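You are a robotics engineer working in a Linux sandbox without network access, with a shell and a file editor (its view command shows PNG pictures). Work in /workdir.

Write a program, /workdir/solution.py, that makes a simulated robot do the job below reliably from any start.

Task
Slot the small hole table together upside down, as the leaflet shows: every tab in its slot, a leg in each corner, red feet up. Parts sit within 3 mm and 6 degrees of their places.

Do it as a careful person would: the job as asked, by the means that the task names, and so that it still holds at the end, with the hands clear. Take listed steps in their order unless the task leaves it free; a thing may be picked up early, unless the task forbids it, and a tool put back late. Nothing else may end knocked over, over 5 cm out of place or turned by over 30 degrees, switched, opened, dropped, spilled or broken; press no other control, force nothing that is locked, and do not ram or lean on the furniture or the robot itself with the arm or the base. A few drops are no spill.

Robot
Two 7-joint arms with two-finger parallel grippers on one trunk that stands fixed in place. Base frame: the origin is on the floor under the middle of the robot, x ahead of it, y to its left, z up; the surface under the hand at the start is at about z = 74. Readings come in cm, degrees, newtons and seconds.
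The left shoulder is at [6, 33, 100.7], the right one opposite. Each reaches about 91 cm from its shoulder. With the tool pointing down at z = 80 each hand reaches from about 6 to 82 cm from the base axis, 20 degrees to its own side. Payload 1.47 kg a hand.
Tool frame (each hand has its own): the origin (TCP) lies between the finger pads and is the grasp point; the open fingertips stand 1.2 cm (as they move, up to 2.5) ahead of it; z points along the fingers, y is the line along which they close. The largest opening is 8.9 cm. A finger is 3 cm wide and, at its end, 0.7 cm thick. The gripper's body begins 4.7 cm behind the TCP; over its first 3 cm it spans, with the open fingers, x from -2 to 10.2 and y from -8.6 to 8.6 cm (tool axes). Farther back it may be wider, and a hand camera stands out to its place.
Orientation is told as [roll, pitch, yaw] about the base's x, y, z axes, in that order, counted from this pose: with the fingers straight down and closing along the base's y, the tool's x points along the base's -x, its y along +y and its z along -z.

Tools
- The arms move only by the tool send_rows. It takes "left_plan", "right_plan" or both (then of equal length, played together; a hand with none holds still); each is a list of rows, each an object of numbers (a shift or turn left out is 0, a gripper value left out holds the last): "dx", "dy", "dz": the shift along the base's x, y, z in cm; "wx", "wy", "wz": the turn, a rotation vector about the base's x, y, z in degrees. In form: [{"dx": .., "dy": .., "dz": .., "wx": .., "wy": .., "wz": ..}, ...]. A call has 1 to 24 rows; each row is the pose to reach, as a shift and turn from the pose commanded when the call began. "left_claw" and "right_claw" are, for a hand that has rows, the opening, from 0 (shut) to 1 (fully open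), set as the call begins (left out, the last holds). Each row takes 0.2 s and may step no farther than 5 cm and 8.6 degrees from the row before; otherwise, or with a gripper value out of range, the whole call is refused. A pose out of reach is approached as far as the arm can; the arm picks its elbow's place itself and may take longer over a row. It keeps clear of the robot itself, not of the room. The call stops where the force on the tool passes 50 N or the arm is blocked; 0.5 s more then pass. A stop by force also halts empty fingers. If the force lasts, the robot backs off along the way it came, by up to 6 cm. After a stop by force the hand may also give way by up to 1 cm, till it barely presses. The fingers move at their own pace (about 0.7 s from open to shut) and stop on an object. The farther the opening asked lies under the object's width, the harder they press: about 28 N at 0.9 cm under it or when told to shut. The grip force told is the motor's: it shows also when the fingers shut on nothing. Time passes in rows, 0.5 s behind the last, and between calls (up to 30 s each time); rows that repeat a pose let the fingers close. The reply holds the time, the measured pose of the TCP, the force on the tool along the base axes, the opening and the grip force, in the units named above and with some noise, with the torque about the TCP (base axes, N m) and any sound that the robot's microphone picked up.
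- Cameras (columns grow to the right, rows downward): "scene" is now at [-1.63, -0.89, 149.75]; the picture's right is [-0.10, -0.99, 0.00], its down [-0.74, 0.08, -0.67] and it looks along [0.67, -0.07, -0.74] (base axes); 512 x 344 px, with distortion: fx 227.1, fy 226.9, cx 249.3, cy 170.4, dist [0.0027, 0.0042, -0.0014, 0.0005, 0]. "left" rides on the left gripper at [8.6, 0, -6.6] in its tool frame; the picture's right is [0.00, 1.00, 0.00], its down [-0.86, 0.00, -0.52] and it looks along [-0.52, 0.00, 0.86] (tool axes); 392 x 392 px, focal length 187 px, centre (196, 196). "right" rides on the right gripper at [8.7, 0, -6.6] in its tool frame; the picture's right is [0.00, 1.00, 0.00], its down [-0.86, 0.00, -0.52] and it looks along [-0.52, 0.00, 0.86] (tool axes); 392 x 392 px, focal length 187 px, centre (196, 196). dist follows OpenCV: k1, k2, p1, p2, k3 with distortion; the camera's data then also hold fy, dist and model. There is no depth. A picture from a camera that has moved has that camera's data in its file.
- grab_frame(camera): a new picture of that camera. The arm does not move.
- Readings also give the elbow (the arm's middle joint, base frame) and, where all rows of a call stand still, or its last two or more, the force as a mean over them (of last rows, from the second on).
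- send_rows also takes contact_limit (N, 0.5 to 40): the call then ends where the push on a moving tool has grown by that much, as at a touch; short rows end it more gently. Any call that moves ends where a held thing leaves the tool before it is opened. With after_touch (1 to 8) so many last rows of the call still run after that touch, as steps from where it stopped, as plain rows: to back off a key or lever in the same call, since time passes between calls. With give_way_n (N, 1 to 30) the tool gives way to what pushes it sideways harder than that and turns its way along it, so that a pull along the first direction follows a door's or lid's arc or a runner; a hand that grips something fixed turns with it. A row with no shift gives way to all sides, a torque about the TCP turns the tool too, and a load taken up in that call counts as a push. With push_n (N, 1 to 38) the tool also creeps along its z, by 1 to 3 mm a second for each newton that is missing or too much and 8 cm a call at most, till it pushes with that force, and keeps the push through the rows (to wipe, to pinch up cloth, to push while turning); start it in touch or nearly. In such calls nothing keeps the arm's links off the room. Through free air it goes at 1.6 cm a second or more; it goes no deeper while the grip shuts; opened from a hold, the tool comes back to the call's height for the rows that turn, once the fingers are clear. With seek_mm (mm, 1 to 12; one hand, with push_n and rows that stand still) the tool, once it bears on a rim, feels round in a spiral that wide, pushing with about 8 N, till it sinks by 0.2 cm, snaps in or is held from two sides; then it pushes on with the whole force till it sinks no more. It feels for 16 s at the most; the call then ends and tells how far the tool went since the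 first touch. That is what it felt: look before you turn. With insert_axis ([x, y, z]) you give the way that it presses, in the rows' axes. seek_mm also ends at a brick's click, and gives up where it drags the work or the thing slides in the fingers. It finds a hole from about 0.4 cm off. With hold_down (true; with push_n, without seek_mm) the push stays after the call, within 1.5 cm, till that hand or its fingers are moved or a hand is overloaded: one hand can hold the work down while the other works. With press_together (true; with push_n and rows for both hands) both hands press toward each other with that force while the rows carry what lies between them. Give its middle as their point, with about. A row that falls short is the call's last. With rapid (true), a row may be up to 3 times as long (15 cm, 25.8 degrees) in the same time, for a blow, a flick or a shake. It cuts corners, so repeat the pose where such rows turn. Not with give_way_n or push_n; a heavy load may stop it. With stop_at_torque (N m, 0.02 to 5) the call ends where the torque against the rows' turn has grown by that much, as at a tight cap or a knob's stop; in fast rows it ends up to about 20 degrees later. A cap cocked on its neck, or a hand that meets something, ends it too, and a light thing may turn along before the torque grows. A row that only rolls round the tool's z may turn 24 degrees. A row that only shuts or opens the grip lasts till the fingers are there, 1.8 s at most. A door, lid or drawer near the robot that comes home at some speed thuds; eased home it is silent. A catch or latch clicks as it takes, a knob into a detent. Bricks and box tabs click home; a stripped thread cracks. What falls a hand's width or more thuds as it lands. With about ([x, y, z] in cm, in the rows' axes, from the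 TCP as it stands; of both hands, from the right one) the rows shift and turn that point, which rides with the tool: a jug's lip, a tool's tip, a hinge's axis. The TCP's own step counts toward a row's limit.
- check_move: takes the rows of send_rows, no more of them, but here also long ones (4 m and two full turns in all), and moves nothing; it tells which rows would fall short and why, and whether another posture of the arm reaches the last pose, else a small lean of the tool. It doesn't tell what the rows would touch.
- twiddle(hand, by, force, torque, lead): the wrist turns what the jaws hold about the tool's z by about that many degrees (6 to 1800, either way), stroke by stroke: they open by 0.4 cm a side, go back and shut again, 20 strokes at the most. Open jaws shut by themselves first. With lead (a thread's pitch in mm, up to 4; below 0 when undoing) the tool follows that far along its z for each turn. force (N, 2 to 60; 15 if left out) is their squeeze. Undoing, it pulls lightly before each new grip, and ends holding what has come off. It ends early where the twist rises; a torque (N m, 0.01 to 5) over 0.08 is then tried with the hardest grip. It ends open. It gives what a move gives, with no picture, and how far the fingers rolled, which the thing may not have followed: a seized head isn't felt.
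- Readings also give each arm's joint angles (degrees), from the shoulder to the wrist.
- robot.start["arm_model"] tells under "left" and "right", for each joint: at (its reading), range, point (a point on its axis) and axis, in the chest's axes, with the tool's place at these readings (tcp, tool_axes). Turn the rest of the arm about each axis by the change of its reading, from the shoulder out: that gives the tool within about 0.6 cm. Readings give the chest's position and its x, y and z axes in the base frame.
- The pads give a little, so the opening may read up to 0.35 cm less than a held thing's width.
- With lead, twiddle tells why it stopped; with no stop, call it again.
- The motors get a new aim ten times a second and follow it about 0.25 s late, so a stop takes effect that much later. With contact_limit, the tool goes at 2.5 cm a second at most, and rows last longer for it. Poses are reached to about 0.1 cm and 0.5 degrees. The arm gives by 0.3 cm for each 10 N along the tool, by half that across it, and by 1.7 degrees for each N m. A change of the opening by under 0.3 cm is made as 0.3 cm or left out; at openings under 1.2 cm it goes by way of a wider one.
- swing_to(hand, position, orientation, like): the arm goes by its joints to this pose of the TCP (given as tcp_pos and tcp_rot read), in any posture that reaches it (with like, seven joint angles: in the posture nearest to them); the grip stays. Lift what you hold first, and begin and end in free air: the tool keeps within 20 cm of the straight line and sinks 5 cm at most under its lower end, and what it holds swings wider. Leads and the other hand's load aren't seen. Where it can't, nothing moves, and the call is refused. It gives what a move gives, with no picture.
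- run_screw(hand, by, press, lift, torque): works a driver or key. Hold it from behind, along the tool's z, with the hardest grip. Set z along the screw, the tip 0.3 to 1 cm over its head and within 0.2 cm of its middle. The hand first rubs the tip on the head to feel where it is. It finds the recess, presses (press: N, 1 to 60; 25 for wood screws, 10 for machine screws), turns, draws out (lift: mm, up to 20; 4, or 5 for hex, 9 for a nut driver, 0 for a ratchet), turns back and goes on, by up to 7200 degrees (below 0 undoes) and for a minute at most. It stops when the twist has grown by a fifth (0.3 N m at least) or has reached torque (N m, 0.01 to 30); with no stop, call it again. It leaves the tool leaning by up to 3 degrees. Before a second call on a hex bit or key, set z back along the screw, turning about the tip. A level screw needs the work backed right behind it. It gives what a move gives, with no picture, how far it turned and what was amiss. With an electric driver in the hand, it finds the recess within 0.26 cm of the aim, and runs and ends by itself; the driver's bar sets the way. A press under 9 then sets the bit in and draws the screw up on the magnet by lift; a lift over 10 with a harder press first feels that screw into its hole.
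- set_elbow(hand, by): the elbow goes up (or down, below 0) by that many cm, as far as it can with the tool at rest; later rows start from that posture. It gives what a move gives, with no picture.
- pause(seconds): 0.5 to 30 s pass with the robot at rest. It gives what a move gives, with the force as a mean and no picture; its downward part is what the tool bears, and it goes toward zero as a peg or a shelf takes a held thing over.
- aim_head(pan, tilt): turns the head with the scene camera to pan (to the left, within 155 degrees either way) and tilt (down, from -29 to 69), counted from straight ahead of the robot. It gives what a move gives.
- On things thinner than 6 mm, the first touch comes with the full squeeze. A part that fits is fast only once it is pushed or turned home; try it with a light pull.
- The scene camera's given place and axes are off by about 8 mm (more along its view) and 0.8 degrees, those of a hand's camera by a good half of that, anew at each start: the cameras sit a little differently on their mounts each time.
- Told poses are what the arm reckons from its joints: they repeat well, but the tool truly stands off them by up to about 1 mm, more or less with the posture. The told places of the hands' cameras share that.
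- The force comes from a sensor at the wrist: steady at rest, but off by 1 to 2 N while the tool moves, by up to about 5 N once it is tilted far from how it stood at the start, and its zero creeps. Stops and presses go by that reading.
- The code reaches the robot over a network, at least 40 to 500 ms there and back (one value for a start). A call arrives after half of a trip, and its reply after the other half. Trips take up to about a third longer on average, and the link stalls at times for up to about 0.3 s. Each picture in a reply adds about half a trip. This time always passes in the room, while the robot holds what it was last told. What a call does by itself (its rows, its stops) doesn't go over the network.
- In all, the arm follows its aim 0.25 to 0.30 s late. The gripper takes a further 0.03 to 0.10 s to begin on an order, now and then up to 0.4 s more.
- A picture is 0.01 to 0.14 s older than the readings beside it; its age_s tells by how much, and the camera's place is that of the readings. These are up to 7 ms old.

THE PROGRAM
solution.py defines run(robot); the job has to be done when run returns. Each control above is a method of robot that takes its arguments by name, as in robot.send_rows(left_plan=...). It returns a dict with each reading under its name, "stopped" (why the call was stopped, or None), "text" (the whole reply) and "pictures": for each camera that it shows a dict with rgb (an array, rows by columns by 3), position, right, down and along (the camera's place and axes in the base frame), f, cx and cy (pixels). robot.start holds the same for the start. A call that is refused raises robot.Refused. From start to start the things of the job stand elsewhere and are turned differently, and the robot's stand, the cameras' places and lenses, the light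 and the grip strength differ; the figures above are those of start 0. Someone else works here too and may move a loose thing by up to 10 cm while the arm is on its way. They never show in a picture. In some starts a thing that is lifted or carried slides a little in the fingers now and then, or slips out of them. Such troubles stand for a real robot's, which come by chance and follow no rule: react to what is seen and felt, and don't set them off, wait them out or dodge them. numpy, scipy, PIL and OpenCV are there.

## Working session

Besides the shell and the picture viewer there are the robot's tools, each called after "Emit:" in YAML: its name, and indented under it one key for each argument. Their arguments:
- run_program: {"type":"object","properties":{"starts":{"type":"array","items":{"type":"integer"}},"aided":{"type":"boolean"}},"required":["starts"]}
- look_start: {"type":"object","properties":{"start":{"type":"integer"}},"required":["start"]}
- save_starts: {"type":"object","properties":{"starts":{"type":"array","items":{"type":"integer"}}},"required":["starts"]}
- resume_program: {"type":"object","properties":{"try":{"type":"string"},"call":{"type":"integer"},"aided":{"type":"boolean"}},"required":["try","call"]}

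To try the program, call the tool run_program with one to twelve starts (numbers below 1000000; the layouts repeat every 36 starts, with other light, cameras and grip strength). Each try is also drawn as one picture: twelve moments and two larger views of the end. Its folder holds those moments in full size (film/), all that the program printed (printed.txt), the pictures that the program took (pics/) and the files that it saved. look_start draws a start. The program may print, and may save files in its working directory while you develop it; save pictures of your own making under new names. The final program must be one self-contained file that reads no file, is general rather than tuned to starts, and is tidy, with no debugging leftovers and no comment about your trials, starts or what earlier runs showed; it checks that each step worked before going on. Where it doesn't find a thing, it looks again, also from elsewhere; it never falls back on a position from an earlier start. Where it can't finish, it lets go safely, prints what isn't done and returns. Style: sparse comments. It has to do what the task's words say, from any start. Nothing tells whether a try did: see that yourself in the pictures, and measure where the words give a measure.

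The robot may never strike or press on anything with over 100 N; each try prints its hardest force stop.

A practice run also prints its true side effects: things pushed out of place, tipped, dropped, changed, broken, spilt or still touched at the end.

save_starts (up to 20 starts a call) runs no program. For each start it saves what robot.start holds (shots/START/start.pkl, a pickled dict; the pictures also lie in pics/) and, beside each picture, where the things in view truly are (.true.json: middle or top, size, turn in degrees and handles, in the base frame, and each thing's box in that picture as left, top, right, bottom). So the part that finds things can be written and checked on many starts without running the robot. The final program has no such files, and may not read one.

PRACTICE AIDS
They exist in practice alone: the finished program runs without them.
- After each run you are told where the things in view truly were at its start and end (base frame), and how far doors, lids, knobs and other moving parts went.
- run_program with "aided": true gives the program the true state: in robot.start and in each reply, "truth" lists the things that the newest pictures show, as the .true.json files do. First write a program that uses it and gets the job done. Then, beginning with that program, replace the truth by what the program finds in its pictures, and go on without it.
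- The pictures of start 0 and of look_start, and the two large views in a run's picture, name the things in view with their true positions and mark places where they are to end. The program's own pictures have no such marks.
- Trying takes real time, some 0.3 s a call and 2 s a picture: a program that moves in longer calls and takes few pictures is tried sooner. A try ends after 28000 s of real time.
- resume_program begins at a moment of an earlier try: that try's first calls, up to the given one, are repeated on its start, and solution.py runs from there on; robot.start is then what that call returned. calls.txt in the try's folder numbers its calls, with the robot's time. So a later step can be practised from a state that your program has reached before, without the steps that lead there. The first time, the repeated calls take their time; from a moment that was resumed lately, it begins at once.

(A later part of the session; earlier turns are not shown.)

```bash
cd /workdir && ls && wc -l src/*.py devtail.py solution.py && cat build.sh && cat devtail.py
```

```text
__pycache__
build.sh
dev2.py
devlib.py
devtail.py
e1.py
e2.py
e3.py
e4.py
e5.py
e6.py
exp1.py
lg.sh
lib.py
mont.py
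p1.py
pic.sh
pics
runs
shots
solution.py
src
src_v3
src_v4
start0
t1.py
t10.py
t11.py
t12.py
t13.py
t14.py
t15.py
t16.py
t17.py
t18.py
t2.py
t3.py
t4.py
t5.py
t6.py
t7.py
t8.py
t9.py
tab.py
up.py
v
vt.py
   269 src/00_head.py
   379 src/10_vision.py
   151 src/11_stray.py
   185 src/20_arm.py
    78 src/25_grasps.py
   217 src/30_scene.py
   679 src/31_job.py
    61 devtail.py
  2019 solution.py
  4038 total
#!/bin/bash
# usage: build.sh [tail files]
cd /workdir; cat src/[0-3]*.py "$@" > solution.py; python3 -m py_compile solution.py && wc -l solution.py

# ---- dev helpers
import pickle
np.set_printoptions(precision=2,suppress=True,linewidth=200)
LOG=open('log.txt','a',buffering=1)
def log(*a): print(*a,file=LOG)
def show(p): return np.r_[p[:3,3],angles(p)]
def keep(name,o): pickle.dump(o,open(name+'.pkl','wb'))
def hs(h,tag=''): log(tag,show(h.pose),'F',h.force,'T',h.torque,'w',h.width,(h.stopped or '')[:110])
def slim(v): return dict(v.__dict__,rgb=v.rgb.astype(np.uint8),mount=v.mount.copy(),directions=None)
STASH=[0]
def stash(job,hand,view):
    STASH[0]+=1
    keep('look%03d'%STASH[0],dict(view=slim(view),plate=job.plate.pose,fitted=[SEATS.index(s) for s in job.fitted],loose=[(p.kind,p.pose) for p in job.loose],held=hand.held and (hand.held.kind,hand.held.pose),hand=hand.pose))
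import copy
RESUME=None
class Counted:
    def __init__(s,r,n=0): s.r,s.n,s.start,s.Refused=r,n,r.start,r.Refused
    def __getattr__(s,k):
        f=getattr(s.r,k)
        def g(**a):
            s.n+=1; s.hook(k,a); return f(**a)
        return g
    def hook(s,k,a): pass
def bare(p): return p and (p.kind,p.pose.copy())
def checkpoint(j):
    n=j.robot.n; log('== call',n)
    keep('state%04d'%n,dict(n=n,start={k:j.robot.start[k] for k in j.robot.start if k!='pictures'},plate=bare(j.plate),fitted=[SEATS.index(s) for s in j.fitted],crooked=[SEATS.index(s) for s in j.crooked],walls=j.walls,loose=[bare(p) for p in j.loose],slots=[bare(p) for p in j.slots],missing=[bare(p) for p in j.missing],furniture=j.furniture,
        area=j.area.__dict__,room=j.room,hands=[dict({k:v for k,v in h.__dict__.items() if k not in('robot','move','play')},held=bare(h.held),grasp=h.grasp and tuple(h.grasp)) for h in j.hands]))
def restore(robot,f):
    d=pickle.load(open(f,'rb')); robot.start=d['start']; robot.n=d['n']; j=Job(robot)
    j.plate=Part(*d['plate']); j.fitted=[SEATS[i] if isinstance(i,int) else min(SEATS,key=lambda s:distance(s.pose,i[1])) for i in d['fitted']]; j.crooked=[SEATS[i] for i in d.get('crooked',[])]; j.walls=d.get('walls',[]); j.furniture=d['furniture']
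    j.loose,j.slots,j.missing=([Part(*p) for p in d[k]] for k in ('loose','slots','missing'))
    j.area=Area.__new__(Area); j.area.__dict__=d['area']; j.room=d['room']
    for h,v in zip(j.hands,d['hands']): h.__dict__.update(v); h.held=h.held and Part(*h.held); h.grasp=h.grasp and Grasp(*h.grasp)
    return j
INJECT=0; MAXDROPS=5
def make_job(robot):
    robot=Counted(robot)
    job=restore(robot,RESUME) if RESUME else Job(robot)
    seen=collections.Counter(); step=job.step
    def guarded():
        try: step()
        except (Trouble,robot.Refused) as t:
            k=(str(t),len(job.fitted)); seen[k]+=1
            if seen[k]>4 and not isinstance(t,Slipped): raise DeadEnd('dev: repeated '+str(t))
            raise
    job.step=guarded
    if INJECT:
        rng=np.random.default_rng(int(abs(robot.start['left_tcp_pos'][0])*100)+robot.n+int(np.asarray(robot.start['pictures']['scene']['rgb']).sum()%1000 if 'pictures' in robot.start else 0)); drops=[0]
        def wrap_play(h):
            play=h.play
            def f(poses,opening=None,**o):
                if h.held and not o and len(poses)>3 and distance(poses[-1],h.aim)>8 and h.pose[2,3]<TABLE+25 and drops[0]<MAXDROPS and abs(poses[-1][2,3]-h.aim[2,3])<5 and rng.random()<INJECT:
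                    drops[0]+=1; k=rng.integers(1,len(poses)-1); play(poses[:k]); log('DROP',h.held.kind,show(h.load().pose))
                    play(poses[k:k+2],None,**{h.side+'_claw':(h.grasp.width+1.2)/8.9})
                    return play(poses[k+2:k+26] or poses[-1:],None,**{h.side+'_claw':0.0}) and h.rest(1)
                return play(poses,opening,**o)
            h.play=f
        for h in job.hands: wrap_play(h)
    return job
```

```bash
cd /workdir && cat src/31_job.py
```

```text
# ---------------------------------------------------------------- the job

STIFFNESS = 21.0
PATIENCE = 24

# Heights above its seat at which a part may catch on something. It rests on the first
# when it is set down 1 cm nearer the plate's middle along the axes in ASIDE.
RIMS = {'long rib': (0.5,), 'cross rib': (4.5, 2.25, 0.5), 'long apron': (5.0, 4.5, 0.5),
        'short apron': (5.0, 4.5, 0.5), 'leg': (4.5,)}
ASIDE = {'long rib': (0, 1), 'cross rib': (1, 1), 'long apron': (0, 1), 'short apron': (1, 0), 'leg': (1, 1)}


class DeadEnd(Exception):
    """The job can't be finished."""


def search_patterns():
    """Sweeps across a part's seat, as shifts and turns, that widen until it finds its way in."""
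    for x, turn, reach in ((0, 0, 0.2), (0.1, 0, 0.2), (-0.1, 0, 0.2), (0, 0.6, 0.2), (0, -0.6, 0.2),
                           (0.2, 0, 0.3), (-0.2, 0, 0.3), (0.1, 0.6, 0.3), (-0.1, -0.6, 0.3),
                           (0.1, -0.6, 0.3), (-0.1, 0.6, 0.3), (0.3, 0, 0.3), (-0.3, 0, 0.3)):
        yield [frame(x, 0, 0.3, turn)] + [frame(x, y * reach, 0, turn) for y in (0, 0.5, 1, 0.5, 0, -0.5, -1, -0.5, 0)]


class Job(Scene):
    def __init__(self, robot):
        super().__init__([Hand(robot, side) for side in ('left', 'right')])
        self.robot = robot
        self.busy = self.hands[0]
        self.doubt = None
        self.done = False
        self.moves = collections.Counter()
        self.chance = np.random.default_rng(0)

    # Moving about

    def holder(self):
        return next((hand for hand in self.hands if hand.held), None)

    def around(self, hand):
        """All that a hand might meet."""
        return self.obstacles() + [TABLE_TOP] + [b for other in self.hands if other is not hand for b in other.boxes()]

    def use(self, hand):
        """Sends every other empty hand out of the way, and unwinds an arm that needs it."""
        for other in self.hands:
            if not other.held and (other.cramped() or other is not hand and not other.at(other.home)):
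                self.travel(other, other.home, FULL_OPENING)
                if other.cramped():
                    log('   UNWIND', other.side, other.joints)
                    other.swing(other.home, self.around(other))
        self.busy = hand or self.busy

    def travel(self, hand, goal, opening=None):
        """Up, across and down. A load passes as low as it can, an empty hand above all parts."""
        obstacles = self.around(hand)
        across, lowest = np.hypot(*(goal - hand.pose)[:2, 3]), min(hand.pose[2, 3], goal[2, 3])
        if across < (2 if hand.held else 0.6) and np.linalg.norm(turn_between(hand.pose, goal)) < 3:
            obstacles = []
        elif across > 10 and not hand.held:
            lowest = max(lowest, TABLE + 16)
        for z in np.arange(lowest, TABLE + 35, 1).tolist() + [TABLE + 35]:
            start, end = at_least(hand.pose, z), at_least(goal, z)
            if all(clearance(hand.boxes(pose), obstacles) > 1 for pose in [start] + hand.way(start, end, 2)):
                break
        if distance(hand.pose, start) > 0.1 and not hand.move(start, step=3):
            raise Trouble('the hand met something on its way up')
        through = hand.move(end, opening=opening)
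        if through and not hand.at(end) and (hand.cramped() or not hand.at(end, 3)):
            hs(hand, '   SWING to %s joints %s from' % (show(end), hand.joints))
            high = TABLE + self.chance.uniform(26, 34)
            hand.move(at_least(hand.pose, high))
            hand.swing(at_least(end, high), self.around(hand))
            through = hand.move(end)
        if through and hand.at(end) and distance(end, goal) > 0.1:
            through = hand.move(goal, step=2.5, contact_limit=12)
        if not (through and hand.at(goal)):
            hs(hand, '   SHORT of %s joints %s at' % (show(goal), hand.joints))
            raise Trouble('the hand could not get to where it was going')

    def withdraw(self):
        """Takes the hands out of whatever they are among."""
        for hand in sorted(self.hands, key=lambda hand: bool(hand.held)):
            if hand.pose[2, 3] < TABLE + 24:
                hand.move(hand.pose, opening=max(2.2, hand.width + 1))
                clear = shifted(hand.pose, *6 * way_out(hand.pose))
                hand.move(clear, at_least(clear, TABLE + 18), step=2)

    def look_at(self, hand, target, yaw=180, tilt=25, away=28):
        pose = hand.viewpoint(np.maximum(target, (40, -60, 0)), yaw, tilt, away)
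        if pose is None:
            return []
        self.use(hand)
        self.travel(hand, at_least(pose, TABLE + (26 if hand.held else 16)), FULL_OPENING)
        view = hand.look()
        view.blockers += [hand.load().box] if hand.held else []
        return [view]

    def look_around(self, spot, away=25):
        """Views of a spot from above and from several sides."""
        hand = self.holder() or min(self.hands, key=lambda hand: abs(hand.shoulder[1] - spot[1]))
        target = np.r_[spot[:2], TABLE + 3]
        return [view for x, y, tilt in ((0, -11, 30), (0, 0, 25), (0, 11, 30), (10, 0, 20), (0, 0, 55))
                for view in self.look_at(hand, target + (x, y, 0), 180, tilt, away)]

    def glance(self, hand, pose):
        """A view from beside and above a pose of the hand."""
        self.travel(hand, max((shifted(pose, *side * pose[:2, 1], 10) for side in (-8, 8)), key=hand.reserve), 2.2)
        hand.rest()
        return hand.look()

    # Finding the kit

    def unfold(self):
        for hand in self.hands:
            above = at_least(hand.pose, hand.home[2, 3])
            hand.move(above, frame(*hand.home[:3, 3], *angles(above)), opening=FULL_OPENING)
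        for hand in self.hands:
            hand.swing(hand.home, self.around(hand))

    def plate_guesses(self):
        for pan in (0, 25, -25):
            self.use(None)
            self.robot.aim_head(pan=pan, tilt=45)
            view = View(self.robot.grab_frame(camera='scene')['pictures']['scene'])
            area = Area((30, 95), (-50, 50), 0.4)
            yield area.search([view], PLATE_TOP, top_outline('plate'), range(0, 180, 3), 1, 2)[0][0]
        for y in (0, 20, -20):
            yield frame(60, y, TABLE)

    def calibrate(self, hand):
        """Views of the plate from all round, which also tell how the hand's camera sits."""
        for _ in range(3):
            views, plates = [], []
            for x, y, turn, tilt, away in ((0, 0, 0, 30, 30), (0, 0, -90, 30, 27), (0, 0, -50, 0, 27),
                                           (-4, 0, 45, 15, 28), (-8, 8, 0, 10, 34), (0, 14, 0, 30, 28)):
                target = self.plate.pose[:3, 3] + (x, y * hand.outward, 0)
                for view in self.look_at(hand, target, 180 + turn * hand.outward, tilt, away):
                    views.append(view)
                    plates.append(find_plate([view], Area.around(self.plate.pose, 16), spread=(1, 1, 1, 5, 1, 1)))
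                if not any(plates):
                    return []
            plates = [plate for plate in plates if plate]
            mount, self.plate, support = calibrate(plates)
            log('mount', mount, show(self.plate.pose), support, len(plates))
            if len(plates) >= 4 and support > 0.75:
                hand.mount[:] = mount
                return views
            self.plate = Part('plate', frame(*plates[-1].pose[:2, 3], PLATE_TOP, heading(plates[-1].pose)))
        return []

    def survey(self):
        self.unfold()
        for guess in self.plate_guesses():
            self.plate, views = Part('plate', guess), []
            for hand in self.hands:
                seen = self.calibrate(hand)
                if not seen:
                    break
                views += seen
                for x, y, tilt, away in ((0, 28, 30, 28), (6, 28, 35, 42), (-14, 28, 10, 36), (-20, 8, 20, 32)):
                    views += self.look_at(hand, self.plate.pose[:3, 3] + (x, y * hand.outward, 0), 180, tilt, away)
            else:
                break
        else:
            raise DeadEnd('the plate was not found')
        legs = find_standing_legs(views)
        strips = find_upright_strips(views, Area.around(self.plate.pose, 45), TABLE + RACK_TOP, STRIPS, 12,
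                                     [leg.box for leg in legs])
        self.slots = [Part(strip.kind, strip.pose) for strip in strips]
        for kind, places in STEPS.items():
            found = sorted((part for part in legs + strips if part.kind == kind), key=lambda part: -part.support)
            self.loose += found[:len(places)]
            self.missing += [Part(kind, self.plate.pose) for _ in places[len(found):]]
        self.map_table(views)
        log(*[f'{p.kind} {show(p.pose)[:4]} {p.support:.2f}' for p in self.loose], 'missing', [p.kind for p in self.missing])
        keep('survey', dict(views=[slim(v) for v in views], room=self.room))

    def follow_plate(self, views):
        """Updates the plate from views. Returns whether they showed it."""
        blockers = [part.box for part in self.loose + [hand.load() for hand in self.hands if hand.held]]
        plate = refine(self.plate, views, blockers, (0.5, 0.5, 0.03, 3, 0, 0), fitted=self.fitted)
        log('   plate', show(plate.pose)[:4], round(plate.support, 2), plate.count)
        if plate.support < 0.65 or plate.count < 40:
            plate = find_plate(views, Area.around(self.plate.pose, 28), blockers, fitted=self.fitted,
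                               yaws=heading(self.plate.pose) + np.arange(-60, 61, 2))
            log('   PLATE SEARCHED', plate and show(plate.pose))
        if plate:
            self.plate = Part('plate', shifted(plate.pose, z=PLATE_TOP - plate.pose[2, 3]))
        return bool(plate)

    def review(self, views, spot):
        """Counts the loose parts near a spot as missing if they don't show where they were."""
        for part in list(self.loose):
            if np.linalg.norm((part.centre - spot)[:2]) < 20:
                spread = (0.3, 0.3, 0.03, 3, 0, 3 * (part.kind != 'leg')) if part.upright else (0.3, 0.3, 0.3, 2, 2, 2)
                seen = refit(part, views, self.obstacles(part), spread)
                log('   review', part.kind, show(inverse(part.pose) @ seen.pose), round(seen.support, 2), seen.count)
                if seen.support > 0.55:
                    part.pose = seen.pose
                elif sum(len(sight.edges) for sight in seen.sights) > 100:
                    self.loose.remove(part)
                    self.missing.append(part)

    def recognise(self, views, spot):
        """Finds as many of the missing parts as show near a spot."""
        while self.missing:
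            found = []
            for kind in sorted({part.kind for part in self.missing}):
                hints = [part for part in self.missing + self.slots if part.kind == kind]
                found += Stray(kind, views, self.parts(), self.on_table).find(spot, hints)
                keep('search%04d' % self.robot.n, dict(views=[slim(v) for v in views], known=[bare(p) for p in self.parts()], kind=kind, spot=spot, hints=[bare(p) for p in hints], area=self.area.__dict__, room=self.room))
            found = [part for part in found if clearance([part.box], self.walls + self.obstacles()) > -1.5]
            part = max(found, key=lambda part: part.merit, default=None)
            log('   FOUND', part and (part.kind, show(part.pose), round(part.support, 2), round(float(part.merit), 2)))
            if part is None:
                return
            self.account_for(part)
            self.loose.append(part)

    def account_for(self, part):
        self.missing.remove(min((lost for lost in self.missing if lost.kind == part.kind),
                                key=lambda lost: distance(lost.pose, part.pose)))

    def look_over(self, views, seats=SEATS):
        """Squares the views with the plate, and tells by them which seats are filled and which strips lean."""
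        for view in views:
            seen = refine(self.plate, [view], [part.box for part in self.loose], (0.15, 0.15, 0.15, 0.3, 0.3, 0.3),
                          (3, 2, 1.5), self.fitted)
            if seen.count > 150:
                view.told = self.plate.pose @ inverse(seen.pose) @ view.told
        for seat in seats:
            part, booked = seat.on(self.plate.pose), seat in self.fitted
            sought = any(lost.kind == part.kind for lost in self.missing)
            seen = (booked or sought) and presence(part, views, self.obstacles(part))
            if seen:
                likeness, lean = seen
                log('   check' if booked and likeness > 0.45 and abs(lean) < 2 and len(seats) > 1 else '   CHECK', part.kind, booked, round(likeness, 2), lean)
                if booked and likeness < 0.3:
                    self.fitted.remove(seat)
                    self.missing.append(part)
                elif not booked and likeness > 0.35:
                    self.fitted.append(seat)
                    self.account_for(part)
                self.crooked = [other for other in self.crooked if other is not seat]
                if seat in self.fitted and abs(lean) > 3:
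                    self.crooked.append(seat)

    def take_stock(self, spot):
        """Looks round a spot, and then farther afield, until the plate and all parts are accounted for."""
        grid = self.area.points[8::28, 8::28].reshape(-1, 2)
        grid = [np.r_[point, TABLE] for point in grid[self.on_table(grid)] if np.linalg.norm(point) < 95]
        plate_seen = False
        for away in (25, 33):
            visited, places = [], [spot]
            while places:
                views = self.look_around(places[0], away)
                visited.append(places[0])
                if views:
                    plate_seen |= self.follow_plate(views)
                    if plate_seen and np.linalg.norm((places[0] - self.plate.centre)[:2]) < 16:
                        self.look_over(views)
                    self.review(views, places[0])
                    self.recognise(views, places[0])
                wanted = [self.plate] * (not plate_seen) + self.missing
                if not wanted:
                    return
                places = sorted([wanted[0].centre] + grid, key=lambda place: np.linalg.norm(place - wanted[0].centre))
                places = [place for place in places if np.linalg.norm((visited - place)[:, :2], axis=1).min() > 8]
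        raise DeadEnd(f'a {wanted[0].kind} was not found')

    # Handling

    def sight(self, part, pose, view, spread):
        """The part's pose, nearest to the given one, as a view shows it."""
        seen = refit(Part(part.kind, pose), [view], self.obstacles(part), spread)
        log('   seen', show(inverse(pose) @ seen.pose), round(seen.support, 2), seen.count)
        if seen.support < 0.4:
            raise Trouble(f'the {part.kind} was no longer there')
        part.pose = seen.pose
        return seen.pose

    def approach(self, plan):
< truncated lines 286-364 >
...       log('   grip', show(inverse(hand.load().pose) @ seen.pose), round(seen.support, 2), seen.count)
        hand.held.pose = inverse(hand.pose) @ seen.pose
        return seen.support

    def line_up(self, hand, place):
        """Holds the part at a place that is counted from the plate, going by the camera."""
        for _ in range(4):
            self.travel(hand, self.plate.pose @ place @ inverse(hand.held.pose))
            hand.rest()
            view = hand.look()
            self.check_grip(hand, view)
            stash(self, hand, view)
            if not self.follow_plate([view]):
                raise Trouble('the plate did not show')
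            log('   miss', show(inverse(self.plate.pose @ place) @ hand.load().pose))
            if distance(self.plate.pose @ place, hand.load().pose) < 0.35:
                return
        raise Trouble(f'the {hand.held.kind} could not be lined up')

    def sound(self, hand, seat):
        """Sets the part down beside its seat to feel how low it hangs in the fingers."""
        kind = hand.held.kind
        x, y = np.where(seat[:2, 3] > 0, -1, 1) * ASIDE[kind]
        landing = shifted(seat, x, y, RIMS[kind][0])
        height = 1.6 if kind == 'leg' else 3.2
        self.line_up(hand, shifted(landing, z=height))
        if not self.set_down(hand, height + 1):
            raise Trouble(f'the {kind} touched nothing')
        level = (self.plate.pose @ landing)[2, 3]
        if kind != 'leg' and abs(hand.load().pose[2, 3] - level) > 0.2:
            # A firmer push turns a strip that hangs askew until it rests on both sides.
            self.set_down(hand, 3.5, 11)
        log('   SAG', round(hand.load().pose[2, 3] - level, 2))
        hand.held.pose = inverse(hand.pose) @ shifted(hand.load().pose, z=level - hand.load().pose[2, 3])
        hand.move(shifted(hand.pose, z=0.7))

    def feel_in(self, hand, target):
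        """Lowers the part into its seat under a light load, sweeping it wherever it catches."""
        kind, free, patterns = hand.held.kind, hand.force, search_patterns()
        to_hand, offset, aim = inverse(hand.held.pose), frame(), RIMS[kind][0] + 0.7
        home, caught = 0.2, False
        outward = np.sign((target - self.plate.pose)[:3, 3] @ target[:3, 1]) * ('apron' in kind)

        def pose(height, shift):
            return target @ frame(y=0.2 * outward * (height > 1), z=height) @ shift @ to_hand

        hand.move(pose(aim, offset))
        for _ in range(50):
            height, load = hand.load().pose[2, 3] - target[2, 3], hand.force[2] - free[2]
            log('     ', show(inverse(target) @ hand.load().pose @ frame(z=-5)) + [0, 0, 5, 0, 0, 0], 'F', (hand.force - free) @ target[:3, :3], 'aim', round(aim, 2), (hand.stopped or '')[:30])
            if load < 3:
                stops = [rim + gap for rim in RIMS[kind] for gap in (0.25, -0.25) if rim + gap < aim - 0.2]
                lower = max(stops + [0.15]) if aim > 0.5 else aim - (5.5 - load) / STIFFNESS
                if lower < -1.2:
                    break
                poses = [pose(z, offset) for z in np.linspace(aim, lower, int((aim - lower) / 0.5) + 2)[1:]]
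                through = hand.play(poses + poses[-1:], **({'contact_limit': 12} if aim - lower > 0.6 else {}))
                aim = lower if through else hand.load().pose[2, 3] - target[2, 3]
            elif height < home:
                return height > -0.3
            elif load > 10:
                aim += (load - 5.5) / STIFFNESS
                hand.play([pose(aim, offset)] * 2)
            else:
                sweep = next(patterns, None)
                if sweep is None:
                    break
                if height < 0.8 and not caught:
                    home, caught = min(home, height - 0.3), True
                offset = sweep[-1]
                hand.play([pose(aim, shift) for shift in sweep + [offset]])
        return False

    def fit_part(self, seat, plan):
        hand, kind = plan.hand, seat.kind
        place = nearest_alike(kind, seat.pose, inverse(self.plate.pose) @ plan.end)
        # Legs that are in already leave a strip no room to be set down beside its seat.
        crowded = kind != 'leg' and any(other.kind == 'leg' for other in self.fitted)
        if not hand.held:
            self.take(plan)
        for _ in range(3):
            if not crowded:
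                self.sound(hand, place)
            self.line_up(hand, shifted(place, *place[:2, 3] * 0.04 * crowded, RIMS[kind][0] + 0.7))
            if self.feel_in(hand, self.plate.pose @ place):
                break
            log('   RETRY')
            height = (hand.load().pose - self.plate.pose @ place)[2, 3]
            hand.move(shifted(hand.pose, z=RIMS[kind][0] + 1.6 - height), step=1)
        else:
            raise Trouble(f'the {kind} did not go into its seat')
        self.fitted.append(seat)
        log('   FITTED', kind)
        release = hand.pose
        self.let_go(hand)
        views = [self.glance(hand, release)]
        if not self.follow_plate(views):
            raise Trouble('the plate did not show')
        self.look_over(views, [seat])

    def park(self, plan):
        """Carries out a plan that ends on the bare table."""
        hand, kind = plan.hand, plan.part.kind
        log('park at', show(plan.end))
        if not hand.held:
            self.take(plan)
        self.travel(hand, shifted(plan.end, z=4) @ inverse(hand.held.pose))
        if not self.set_down(hand, 5.5, 4 if kind == 'leg' else 10):
            self.room[np.linalg.norm(self.area.points - hand.load().centre[:2], axis=2) < 4] = 0
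            raise Trouble(f'the {kind} touched nothing')
        part = Part(kind, plan.end)
        (self.loose if part.upright else self.missing).append(part)
        self.let_go(hand)

    def set_aside(self, hand):
        """Sets down the part that a hand holds: on the table, or for want of room on the plate."""
        part, ways = hand.load(), [present_hold(hand)]
        plan = None if by_edges(hand.grasp) else self.parking_plan(ways) or self.parking_plan(ways, look_ahead=False)
        plan = plan or self.parking_plan(ways, 90, look_ahead=False) or self.parking_plan(ways, 135, look_ahead=False)
        if plan:
            return self.park(plan)
        self.travel(hand, shifted(hand.pose, *self.plate.centre + (0, 0, 20) - part.centre))
        if not self.set_down(hand, 21):
            raise Trouble(f'the {part.kind} touched nothing')
        self.missing.append(self.let_go(hand))

    def hand_over(self, way, offer):
        """Picks up a flat strip by its edges and passes it to the other hand."""
        giver, kind = way.hand, way.part.kind
        log('hand over at', show(offer.part.pose))
        self.take(way)
        self.travel(giver, offer.part.pose @ inverse(giver.held.pose))
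        giver.rest()
        if self.check_grip(giver, giver.look()) < 0.45:
            raise Trouble(f'the {kind} swung round in the fingers')
        self.grasp(offer._replace(part=giver.load(), start=nearest_alike(kind, giver.load().pose, offer.start)))
        giver.held = None
        giver.grip(way.grasp.opening)
        giver.move(giver.pose @ frame(z=9), step=1.5)
        self.use(offer.hand)
        if kind == self.due() and not self.crooked and not any(map(self.astray, self.loose)):
            seat, plan = self.pairing([[present_hold(offer.hand)]], self.open_seats(kind), self.plate.pose)[1][0]
            if plan and not plan.blocking:
                self.fit_part(seat, plan)

    def varied(self, grasps):
        """Grasps in an order that changes more, the longer the work has been stuck."""
        spread = max(0, self.moves[len(self.fitted)] - 3) / 2
        return [grasp._replace(cost=grasp.cost + spread * self.chance.random()) for grasp in grasps]

    def rescue(self, part):
        """One move toward getting a part to stand on the bare table, within reach."""
        log('RESCUE', part.kind, show(part.pose))
        if clearance([part.box], self.obstacles(part)) < -1.5:
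            self.loose.remove(part)
            return self.missing.append(part)
        ways = self.ways_to_hold(part, self.varied(rescue_grasps(part.kind)))
        plan = self.parking_plan(ways)
        if plan:
            return self.park(plan)
        flat = [] if part.kind == 'leg' else self.ways_to_hold(part, self.varied(edge_grasps(part.kind)))
        for way in [way for way in flat if not way.blocking][:6]:
            offer = self.handover_plan(way)
            if offer:
                return self.hand_over(way, offer)
        plan = self.parking_plan(flat, 90) or self.parking_plan(ways, 90 if part.kind == 'leg' else 135)
        if plan:
            return self.park(plan)
        for way in flat + ways:
            if way.blocking:
                return self.make_room(way)
        raise Trouble(f'the fingers had no room at a {part.kind}')

    def make_room(self, plan):
        """Moves a leg that stands in the way of a plan."""
        poses = [plan.start @ plan.grasp.pose] + ([] if plan.end is None else [plan.end @ plan.grasp.hold])
        self.clear_away(plan.blocking[0], np.vstack([carried(pose, gripper_boxes(plan.grasp.opening)) for pose in poses]))

    def clear_away(self, leg, keep_clear):
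        plan = self.parking_plan(self.ways_to_hold(leg), keep_clear=keep_clear, look_ahead=False)
        if plan is None:
            raise Trouble('a leg stood in the way')
        self.park(plan)

    def straighten(self, seat):
        """Closes the fingers on a strip that leans in its slots."""
        ways = self.ways_to_hold(seat.on(self.plate.pose), self.varied(straightening_grasps()))
        log('STRAIGHTEN', seat.kind, len(ways))
        if not ways:
            raise Trouble(f'a {seat.kind} leaned where no hand could get at it')
        hand, grasp = ways[0].hand, ways[0].grasp
        if ways[0].blocking:
            return self.make_room(ways[0])
        place = inverse(self.plate.pose) @ ways[0].start @ grasp.pose
        self.use(hand)
        self.travel(hand, shifted(self.plate.pose @ place, z=5), grasp.opening)
        hand.rest()
        if not self.follow_plate([hand.look()]):
            raise Trouble('the plate did not show')
        self.travel(hand, self.plate.pose @ place)
        hand.grip(0)
        self.draw_off(hand, grasp)
        self.doubt = self.plate.centre

    def drag_plate(self, goal):
        """Draws the plate along by a strip that stands in it."""
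        log('drag to', show(goal)[:4])
        shift = (goal - self.plate.pose)[:2, 3]
        ways = [way._replace(merit=way.merit + way.hand.ease(shifted(way.start @ way.grasp.hold, *shift)))
                for part in self.assembly() if part.kind in STRIPS for way in self.ways_to_hold(part)]
        plan = max(ways, key=lambda way: way.merit, default=None)
        if plan is None or plan.merit == -np.inf:
            raise Trouble('the plate could not be drawn nearer')
        if plan.blocking:
            return self.make_room(plan)
        hand = plan.hand
        self.grasp(plan)
        try:
            end = shifted(hand.aim, *shift, -0.1)
            eased = shifted(end, *-0.2 * shift / np.linalg.norm(shift))
            hand.play(hand.way(hand.aim, end, 0.8) + [end, end, eased, eased])
            hs(hand, '   dragged')
            self.plate = Part('plate', shifted(self.plate.pose, *(hand.load().pose - plan.part.pose)[:2, 3]))
            self.let_go(hand)
        except Slipped:
            raise Trouble('the plate was not drawn along') from None
        if not self.follow_plate([hand.look()]):
            raise Trouble('the plate did not show')

    # The steps

    def advance(self, kind):
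        """Fits a part of that kind, or makes a move that this needs first."""
        parts, seats = [part for part in self.loose if part.kind == kind], self.open_seats(kind)
        pairs = self.pairing([self.ways_to_hold(part) for part in parts], seats, self.plate.pose)[1]
        pairs = [(seat, plan) for seat, plan in pairs if plan]
        if not pairs:
            return self.rescue(parts[0])
        seat, plan = max(pairs, key=lambda pair: pair[1].merit)
        if plan.blocking:
            return self.make_room(plan)
        self.fit_part(seat, plan)

    def check_work(self):
        views = self.look_around(self.plate.centre)
        if not self.follow_plate(views):
            raise Trouble('the plate did not show')
        self.look_over(views)
        keep('final', dict(views=[slim(v) for v in views], plate=self.plate.pose))
        self.done = not (self.missing or self.crooked)

    def step(self):
        if self.doubt is not None or self.missing:
            self.withdraw()
            self.take_stock(self.missing[0].centre if self.missing else self.doubt)
            self.doubt = None
        checkpoint(self)
        if self.holder():
            return self.unload()
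        for part in self.loose:
            if self.astray(part):
                return self.rescue(part)
        if self.crooked:
            return self.straighten(self.crooked[0])
        if self.due() is None:
            return self.check_work()
        goal = self.working_place()
        if distance(goal, self.plate.pose) > 1:
            corridor = self.corridor(goal)
            for leg in self.loose_legs():
                if clearance(corridor, [leg.box]) < 2:
                    return self.clear_away(leg, corridor)
            if self.fitted:
                return self.drag_plate(goal)
        self.advance(self.due())

    def work(self):
        last = 'no move brought it further'
        while not self.done:
            self.moves[len(self.fitted)] += 1
            if self.moves[len(self.fitted)] > PATIENCE:
                raise DeadEnd(last)
            try:
                self.step() if self.area else self.survey()
            except (Trouble, self.robot.Refused) as trouble:
                log('TROUBLE', trouble)
                print('Setback:', trouble)
                last, self.doubt = str(trouble), self.busy.pose[:3, 3]
                if isinstance(trouble, Slipped):
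                    self.missing.append(trouble.part)

    def leave(self):
        """Sets down whatever is held and takes the hands clear."""
        for move in (self.withdraw, self.unload, self.withdraw, lambda: self.use(None)):
            try:
                move()
            except (Trouble, DeadEnd, self.robot.Refused) as trouble:
                print('Setback:', trouble)

    def unload(self):
        if self.holder():
            self.set_aside(self.holder())


def run(robot):
    job = make_job(robot)
    try:
        job.work()
    except DeadEnd as reason:
        log('GAVE UP', reason)
        undone = [f'{len(job.open_seats(kind))} x {kind}' for kind in STEPS if job.open_seats(kind)]
        print(f'Not done: {", ".join(undone) or "the last check"} ({reason}).')
    else:
        log('DONE')
        print('The table is assembled.')
    job.leave()
```

```bash
cd /workdir && sed -n 284,366p src/31_job.py
```

```text
    def approach(self, plan):
        """Brings the open fingers round a part, looking at it on the way in. Returns the part's pose."""
        part, hand, pose, grasp = plan.part, plan.hand, plan.start, plan.grasp
        spread = [0.4, 0.4, 0.01, 3, 0, 0] if part.upright else [0.3, 0.3, 0.2, 1.5, 1.5, 1.5]
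        self.use(hand)
        if grasp.width == STRIP_THICK:
            # The hand will see the strip edge on, which tells little of its place along its length.
            spread[0] = 0.02
            if part.upright:
                pose = self.sight(part, pose, self.glance(hand, pose @ grasp.pose), (0.4, 0.4, 0.01, 3, 0, 2))
        for away in (6, 0):
            for _ in range(3):
                goal = shifted(pose @ grasp.pose, *away * way_out(pose @ grasp.pose))
                if away:
                    self.travel(hand, goal, grasp.opening)
                elif not hand.move(goal, step=2.5, contact_limit=8) and distance(hand.pose, goal) > 0.6:
                    hs(hand, '   met')
                    raise Trouble(f'the fingers met something beside the {part.kind}')
                hand.rest()
                pose, before = self.sight(part, pose, hand.look(), spread), pose
                if distance(pose, before) < (0.3 if away else 0.2):
                    break
        return pose

    def grasp(self, plan):
        part, hand, grasp = plan.part, plan.hand, plan.grasp
        log('take', part.kind, hand.side, show(plan.start), 'grasp', show(grasp.pose), 'merit', round(plan.merit, 1))
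        pose = self.approach(plan)
        if by_edges(grasp) and not hand.move(hand.pose @ frame(z=-1.4), step=0.15, contact_limit=3):
            hand.move(hand.pose @ frame(z=0.1))
        free = hand.force
        hand.grip(0)
        for _ in range(2):
            sideways = (hand.force - free) @ hand.pose[:3, 1]
            hs(hand, '   gripped %.1f' % sideways)
            if abs(sideways) > 3 and not by_edges(grasp):
                hand.move(hand.pose @ frame(y=np.sign(sideways) * 0.2), opening=grasp.width + 1)
                hand.grip(0)
        if abs(hand.width - grasp.width) > min(0.7, 0.6 * grasp.width):
            raise Trouble(f'the fingers missed the {part.kind}')
        offset = inverse(hand.pose) @ pose @ grasp.pose
        hand.held = Part(part.kind, frame(offset[0, 3], 0, offset[2, 3], tilt=angles(offset)[1]) @ inverse(grasp.hold))
        hand.grasp = grasp

    def take(self, plan):
        hand = plan.hand
        self.grasp(plan)
        self.loose.remove(plan.part)
        if not hand.move(shifted(hand.pose, *2 * way_out(hand.pose)), step=1, contact_limit=20):
            self.loose.append(self.let_go(hand))
            raise Trouble(f'the {plan.part.kind} did not come free')

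    def let_go(self, hand):
        part, hand.held = hand.load(), None
        self.draw_off(hand, hand.grasp)
        return part

    def draw_off(self, hand, grasp):
        """Opens and backs away. A strip is first left to stop swaying between the barely open fingers."""
        if grasp.width == STRIP_THICK:
            hand.grip(0.8)
            hand.rest(1.5)
        hand.grip(grasp.width + 1.4)
        hand.move(shifted(hand.pose, *4.5 * way_out(hand.pose)), step=1.5)

    def set_down(self, hand, depth, force=4):
        """Lowers the hand gently, by depth at most. Returns whether it touched."""
        touched = not hand.move(shifted(hand.pose, z=-depth), step=0.15, contact_limit=force)
        hs(hand, '   down')
        return touched

    def check_grip(self, hand, view):
        """Updates the held part's place in the fingers from the hand's own picture."""
        spread, reaches = (0.03, 0.05, 0.02, 0.3, 0.1, 0.02), (4, 3, 2, 1.5)
        if hand.held.kind == 'leg':
            spread, reaches = (0.3, 0.05, 0.05, 0.5, 0.5, 0.2), (8, 5, 3, 2, 1.5)
        elif by_edges(hand.grasp):
            spread, reaches = (0.4, 0.2, 0.1, 4, 0.5, 3), (8, 5, 3, 2, 1.5)
        seen = refine(hand.load(), [view], (), spread, reaches)
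        log('   grip', show(inverse(hand.load().pose) @ seen.pose), round(seen.support, 2), seen.count)
        hand.held.pose = inverse(hand.pose) @ seen.pose
        return seen.support
```

```bash
cd /workdir && cat src/20_arm.py src/25_grasps.py
```

```text
# ---------------------------------------------------------------- arms

ROW_KEYS = ('dx', 'dy', 'dz', 'wx', 'wy', 'wz')
FULL_OPENING = 8.9
ARM_LENGTH, WRIST_BACK, WRIST_ASIDE = 64.9, 24.7, 7.6
CAMERA = frame(-8.6, 0, 6.6)


class Trouble(Exception):
    """A step that can't be done as things stand."""


class Slipped(Trouble):
    def __init__(self, part):
        super().__init__(f'a {part.kind} slipped out of the fingers')
        self.part = part


class Hand:
    def __init__(self, robot, side):
        self.robot, self.side = robot, side
        self.outward = 1 if side == 'left' else -1
        model = robot.start['arm_model'][side]
        self.pivots = np.add(robot.start['chest position'], model['point'])
        self.axes = model['axis'] / np.linalg.norm(model['axis'], axis=1, keepdims=True)
        self.limits = np.transpose(model['range'])
        self.shoulder = self.pivots[0]
        self.home = frame(*self.shoulder[:2] + (32, 15 * self.outward), TABLE + 38, 180 + 20 * self.outward)
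        self.mount = np.zeros(6)
        self.held = self.grasp = None
        self.read(robot.start)
        self.aim, self.first_pose, self.first_joints = self.pose, self.pose, self.joints

    def read(self, reply):
        roll, tilt, yaw = reply[self.side + '_tcp_rot']
        self.pose = frame(*reply[self.side + '_tcp_pos'], yaw, tilt, roll)
        self.force = np.array(reply[self.side + '_contact_force'])
        self.torque = np.array(reply[self.side + '_torque'])  # dev
        self.width = reply[self.side + '_grip_width']
        self.joints = np.array(reply[self.side + '_joint angles'])
        self.stopped = reply['stopped']
        if self.held and self.width < self.grasp.width / 2:
            part, self.held, self.aim = self.load(), None, self.pose
            raise Slipped(part)

    def bearing(self, pose):
        x, y, _ = apply(pose, (0, 0, WRIST_BACK)) - self.shoulder
        return np.degrees(np.arctan2(y, x))

    def reserve(self, pose):
        """How far inside its reach the arm is at a pose; below 0 outside, or where the wrist would wind up."""
        x, y, z = apply(inverse(pose), self.shoulder) - (0, 0, WRIST_BACK)
        stretch = np.hypot(z, np.hypot(x, y) - WRIST_ASIDE)
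        winding = abs(wrap(heading(pose) - self.bearing(pose) - 180))
        return min(ARM_LENGTH - stretch, stretch - 22, (125 - winding) / 3)

    def ease(self, pose):
        """0 where the hand works freely at and above a pose, less near its limits."""
        if pose[2, 2] < 0.2:
            return -np.inf
        reserve = min(self.reserve(pose), self.reserve(shifted(pose, z=7)))
        return min(reserve - 5, 0) / 1.5 if reserve > 1 else -np.inf

    def forward(self, joints):
        """The hand's pose at these joint angles, and how it shifts and turns with each of them."""
        turns = Rotation.from_rotvec(self.axes * (joints - self.first_joints)[:, None], degrees=True).as_matrix()
        link, lines = frame(), []
        for pivot, axis, turn in zip(self.pivots, self.axes, turns):
            lines.append((apply(link, pivot), link[:3, :3] @ axis))
            link = link @ np.block([[turn, (pivot - turn @ pivot)[:, None]], [0, 0, 0, 1]])
        pose, (pivots, axes) = link @ self.first_pose, np.swapaxes(lines, 0, 1)
        return pose, np.c_[np.radians(np.cross(axes, pose[:3, 3] - pivots)), axes].T

    def posture(self, pose):
        """Joint angles, with the elbow up and short of their limits, that reach a pose; or None."""
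        for wrist in ((-25, 60, 0), (0, 110, 100), (0, 110, -100)):
            joints = usual = np.array([-self.outward * self.bearing(pose) - 20, 30, 35, 100, *wrist])
            for step in range(30):
                reached, slopes = self.forward(joints)
                miss = np.r_[(pose - reached)[:3, 3], turn_between(reached, pose)]
                if step > 8 and np.abs(miss).max() < 0.3:
                    return joints
                drift = 0.2 * (usual - joints) * (np.arange(7) < 3) * (step < 6)
                change = drift + slopes.T @ np.linalg.solve(slopes @ slopes.T + 0.002 * np.eye(6), miss - slopes @ drift)
                joints = np.clip(joints + change / max(1, np.abs(change).max() / 30), *self.limits + [[8], [-8]])
        return None

    def cramped(self):
        """Whether the wrist has flipped over or a joint is near its limit."""
        return self.joints[5] < 0 or np.abs(self.limits - self.joints).min() < 15

    def way(self, start, goal, step=4.5, turn=8):
        """Poses from start to goal; the hand turns the way round that doesn't wind up its wrist."""
        ends = np.array([np.r_[pose[:3, 3], angles(pose)] for pose in (start, goal)])
        if np.linalg.norm(turn_between(start, goal)) > 30:
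            for end, pose in zip(ends, (start, goal)):
                end[3] = self.bearing(pose) + (end[3] - self.bearing(pose)) % 360
        else:
            ends[1, 3:] = ends[0, 3:] + wrap(ends[1, 3:] - ends[0, 3:])
        for count in itertools.count(max(1, int(np.ceil(distance(start, goal) / step)))):
            poses = [frame(*values) for values in np.linspace(*ends, count + 1)]
            if all(np.linalg.norm(turn_between(*pair)) <= turn for pair in zip(poses, poses[1:])):
                return poses[1:]

    def play(self, poses, opening=None, **options):
        """Goes through poses, counted from the last aim. Returns whether it got through."""
        if opening is not None and not self.held:
            options[self.side + '_claw'] = min(1.0, opening / FULL_OPENING)
        for first in range(0, len(poses), 24):
            rows = [np.r_[(pose - self.aim)[:3, 3], turn_between(self.aim, pose)] for pose in poses[first:first + 24]]
            options[self.side + '_plan'] = [dict(zip(ROW_KEYS, row.tolist())) for row in rows]
            self.read(self.robot.send_rows(**options))
            self.aim = self.pose if self.stopped else poses[first + len(rows) - 1]
            if self.stopped:
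                return False
        return True

    def move(self, *goals, step=4.5, opening=None, **options):
        """Goes along straight lines, starting in free air."""
        self.aim = self.pose
        ends = (self.aim,) + goals
        poses = [pose for start, end in zip(ends, goals) for pose in self.way(start, end, step) + [end]]
        # The motors take whole steps of 1 mm and half a degree.
        last = frame(*self.aim[:3, 3] + np.round((poses[-1] - self.aim)[:3, 3], 1))
        turn = np.round(2 * turn_between(self.aim, poses[-1])) / 2
        last[:3, :3] = Rotation.from_rotvec(turn, degrees=True).as_matrix() @ self.aim[:3, :3]
        return self.play(poses[:-2] + [last, last], opening, **options)

    def at(self, pose, slack=1):
        return distance(self.pose, pose) < 0.4 * slack and np.linalg.norm(turn_between(self.pose, pose)) < 2 * slack

    def swing(self, goal, obstacles):
        """Goes by the joints into a good posture: at one go, or else in short stages."""
        posture = self.posture(goal)
        if posture is None:
            raise Trouble('a pose was out of reach')
        try:
            return self.swing_to(goal, posture)
        except self.robot.Refused:
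            postures = np.linspace(self.joints, posture, int(np.abs(posture - self.joints).max() / 30) + 2)[1:]
        poses = [self.forward(joints)[0] for joints in postures[:-1]] + [goal]
        log('   STAGES', len(poses), self.joints, posture, [round(clearance(self.boxes(pose), obstacles)) for pose in poses])
        if min(clearance(self.boxes(pose), obstacles) for pose in poses) < 3:
            raise Trouble('the arm had no room to unwind')
        for pose, joints in zip(poses, postures):
            self.swing_to(pose, joints)

    def swing_to(self, pose, joints):
        self.read(self.robot.swing_to(hand=self.side, position=pose[:3, 3].tolist(),
                                      orientation=angles(pose)[::-1].tolist(), like=joints.tolist()))
        self.aim = self.pose

    def grip(self, opening):
        self.play([self.aim], opening)

    def rest(self, seconds=0.5):
        self.read(self.robot.pause(seconds=seconds))

    def load(self):
        """The held part in the base frame."""
        return self.held.on(self.pose)

    def boxes(self, pose=None):
        """The gripper and its load, with room for the load to slide down in the fingers."""
        pose = self.pose if pose is None else pose
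        boxes = list(carried(pose, gripper_boxes(self.width)))
        for sag in (0, 1 if self.held.kind == 'leg' else 3) if self.held else ():
            boxes += list(carried(shifted(pose, z=-sag), [self.held.box]))
        return boxes

    def look(self):
        picture = self.robot.grab_frame(camera=self.side)['pictures'][self.side]
        return View(picture, self.mount, carried(self.pose, gripper_boxes(self.width)[1:]))

    def viewpoint(self, target, yaw, tilt, away):
        """A pose from which the camera sees target, moved toward or away from the shoulder as far as needed."""
        pose = frame(*target, yaw, tilt) @ frame(tilt=-25) @ frame(z=away) @ frame(tilt=25) @ inverse(CAMERA)
        inward = (self.shoulder - pose[:3, 3])[:2]
        for step in sorted(range(-14, 40), key=abs):
            moved = shifted(pose, *step * inward / np.linalg.norm(inward))
            if self.reserve(moved) > 2:
                return moved
        return None



# ---------------------------------------------------------------- grasps

# The hand's pose on a part before and after the fingers close.
Grasp = collections.namedtuple('Grasp', 'pose hold width opening cost')
Plan = collections.namedtuple('Plan', 'merit part hand start grasp end blocking')
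NO_PLAN = -8


def alike(kind, pose):
    """The poses in which a part looks the same."""
    return [pose @ frame(yaw=yaw) for yaw in range(0, 360, 90 if kind == 'leg' else 180)]


def nearest_alike(kind, pose, to):
    return min(alike(kind, pose), key=lambda other: np.linalg.norm(turn_between(other, to)))


def present_hold(hand):
    return Plan(0, hand.load(), hand, hand.load().pose, hand.grasp, None, [])


def way_out(hand_pose):
    """The steepest direction in which the fingers slide off what lies between them."""
    up = (0, 0, 1) - hand_pose[2, 1] * hand_pose[:3, 1]
    return up / np.linalg.norm(up)


def fitting_grasps(kind):
    """Grasps from above on a part that stands upright."""
    if kind == 'leg':
        holds = [(frame(max(0, tilt - 45) / 15, 0, -1.4, tilt=tilt), abs(tilt - 15) / 15) for tilt in (15, 0, 30, 45, 60)]
        return [Grasp(hold, hold, LEG_SIDE, 6.5, cost) for hold, cost in holds]
    holds = [(frame(x, 0, -0.6, tilt=tilt), abs(tilt - 25) / 12 + abs(x) / 2)
             for tilt, x in ((25, 0), (35, 0), (15, -1.5), (45, 0), (35, 2), (45, 2), (25, -2), (45, 4))]
    return [Grasp(hold, hold, STRIP_THICK, 2.2, cost) for hold, cost in holds]


def rescue_grasps(kind):
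    """Grasps at either end of a part that may lie anyhow. A twisted one turns it as the fingers close."""
    found = []
    if kind == 'leg':
        for tilt, depth, twist in itertools.product((-60, -45, -30, 0, 25, 50, 75), (3, 1.4), (0, -25, 25)):
            hold = frame(0.9 * np.sign(tilt), 0, -depth, tilt=tilt)
            cost = abs(twist) / 12 + (depth < 2) + abs(tilt) / 60
            found.append(Grasp(frame(yaw=twist) @ hold, hold, LEG_SIDE, 7.2 if twist else 6, cost))
    else:
        styles = ((0.6, 25, 2.2), (0.6, 0, 2.2), (0.6, 45, 2.2), (0.6, 10, 1.3), (-1.3, 0, 2.2))
        for x, (depth, tilt, opening), twist in itertools.product((0, -3, 3, -6, 6), styles, (0, -25, 25)):
            pad, hand = frame(x, 0, -1), frame(z=1 - depth, tilt=tilt)
            cost = abs(x) / 2.5 + abs(twist) / 15 + 2 * (depth < 0) + (opening < 2) + abs(tilt - 15) / 30
            found.append(Grasp(pad @ frame(roll=twist) @ hand, pad @ hand, STRIP_THICK, opening + abs(twist) / 20, cost))
    flip = frame(z=-(LEG_BODY + FOOT if kind == 'leg' else STRIP_BODY), roll=180)
    return found + [grasp._replace(pose=flip @ grasp.pose, hold=flip @ grasp.hold) for grasp in found]


def edge_grasps(kind):
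    """Grasps across a strip that lies flat, with the fingertips just short of it."""
    _, tab, half, *_ = STRIPS[kind]
    found = []
    for (x, tilt), yaw in itertools.product(((0, 0), (0, 15), (2.6, 0), (-2.6, 0), (tab, 0), (-tab, 0)), (0, 180)):
        beside_tab = abs(abs(x) - tab)
        if abs(x) < 6 and not 0.1 < beside_tab < half + 1.9:
            width = STRIP_BODY + TAB * (beside_tab < half)
            across = frame(x, 0, -width / 2, roll=90) @ frame(z=0.5, yaw=yaw)
            hold = across @ frame(tilt / 20, tilt=tilt) @ frame(-tilt / 10, 0, fingertip(width + 1.5))
            found.append(Grasp(hold, hold, width, width + 1.5, x ** 2 / 6 + tilt / 5))
    return found


def straightening_grasps():
    holds = [frame(x, 0, 1, tilt=tilt) for x in (0, -2, 2) for tilt in (25, 15, 45)]
    return [Grasp(hold, hold, STRIP_THICK, 3.2, index / 10) for index, hold in enumerate(holds)]


def by_edges(grasp):
    return grasp.width > LEG_SIDE
```

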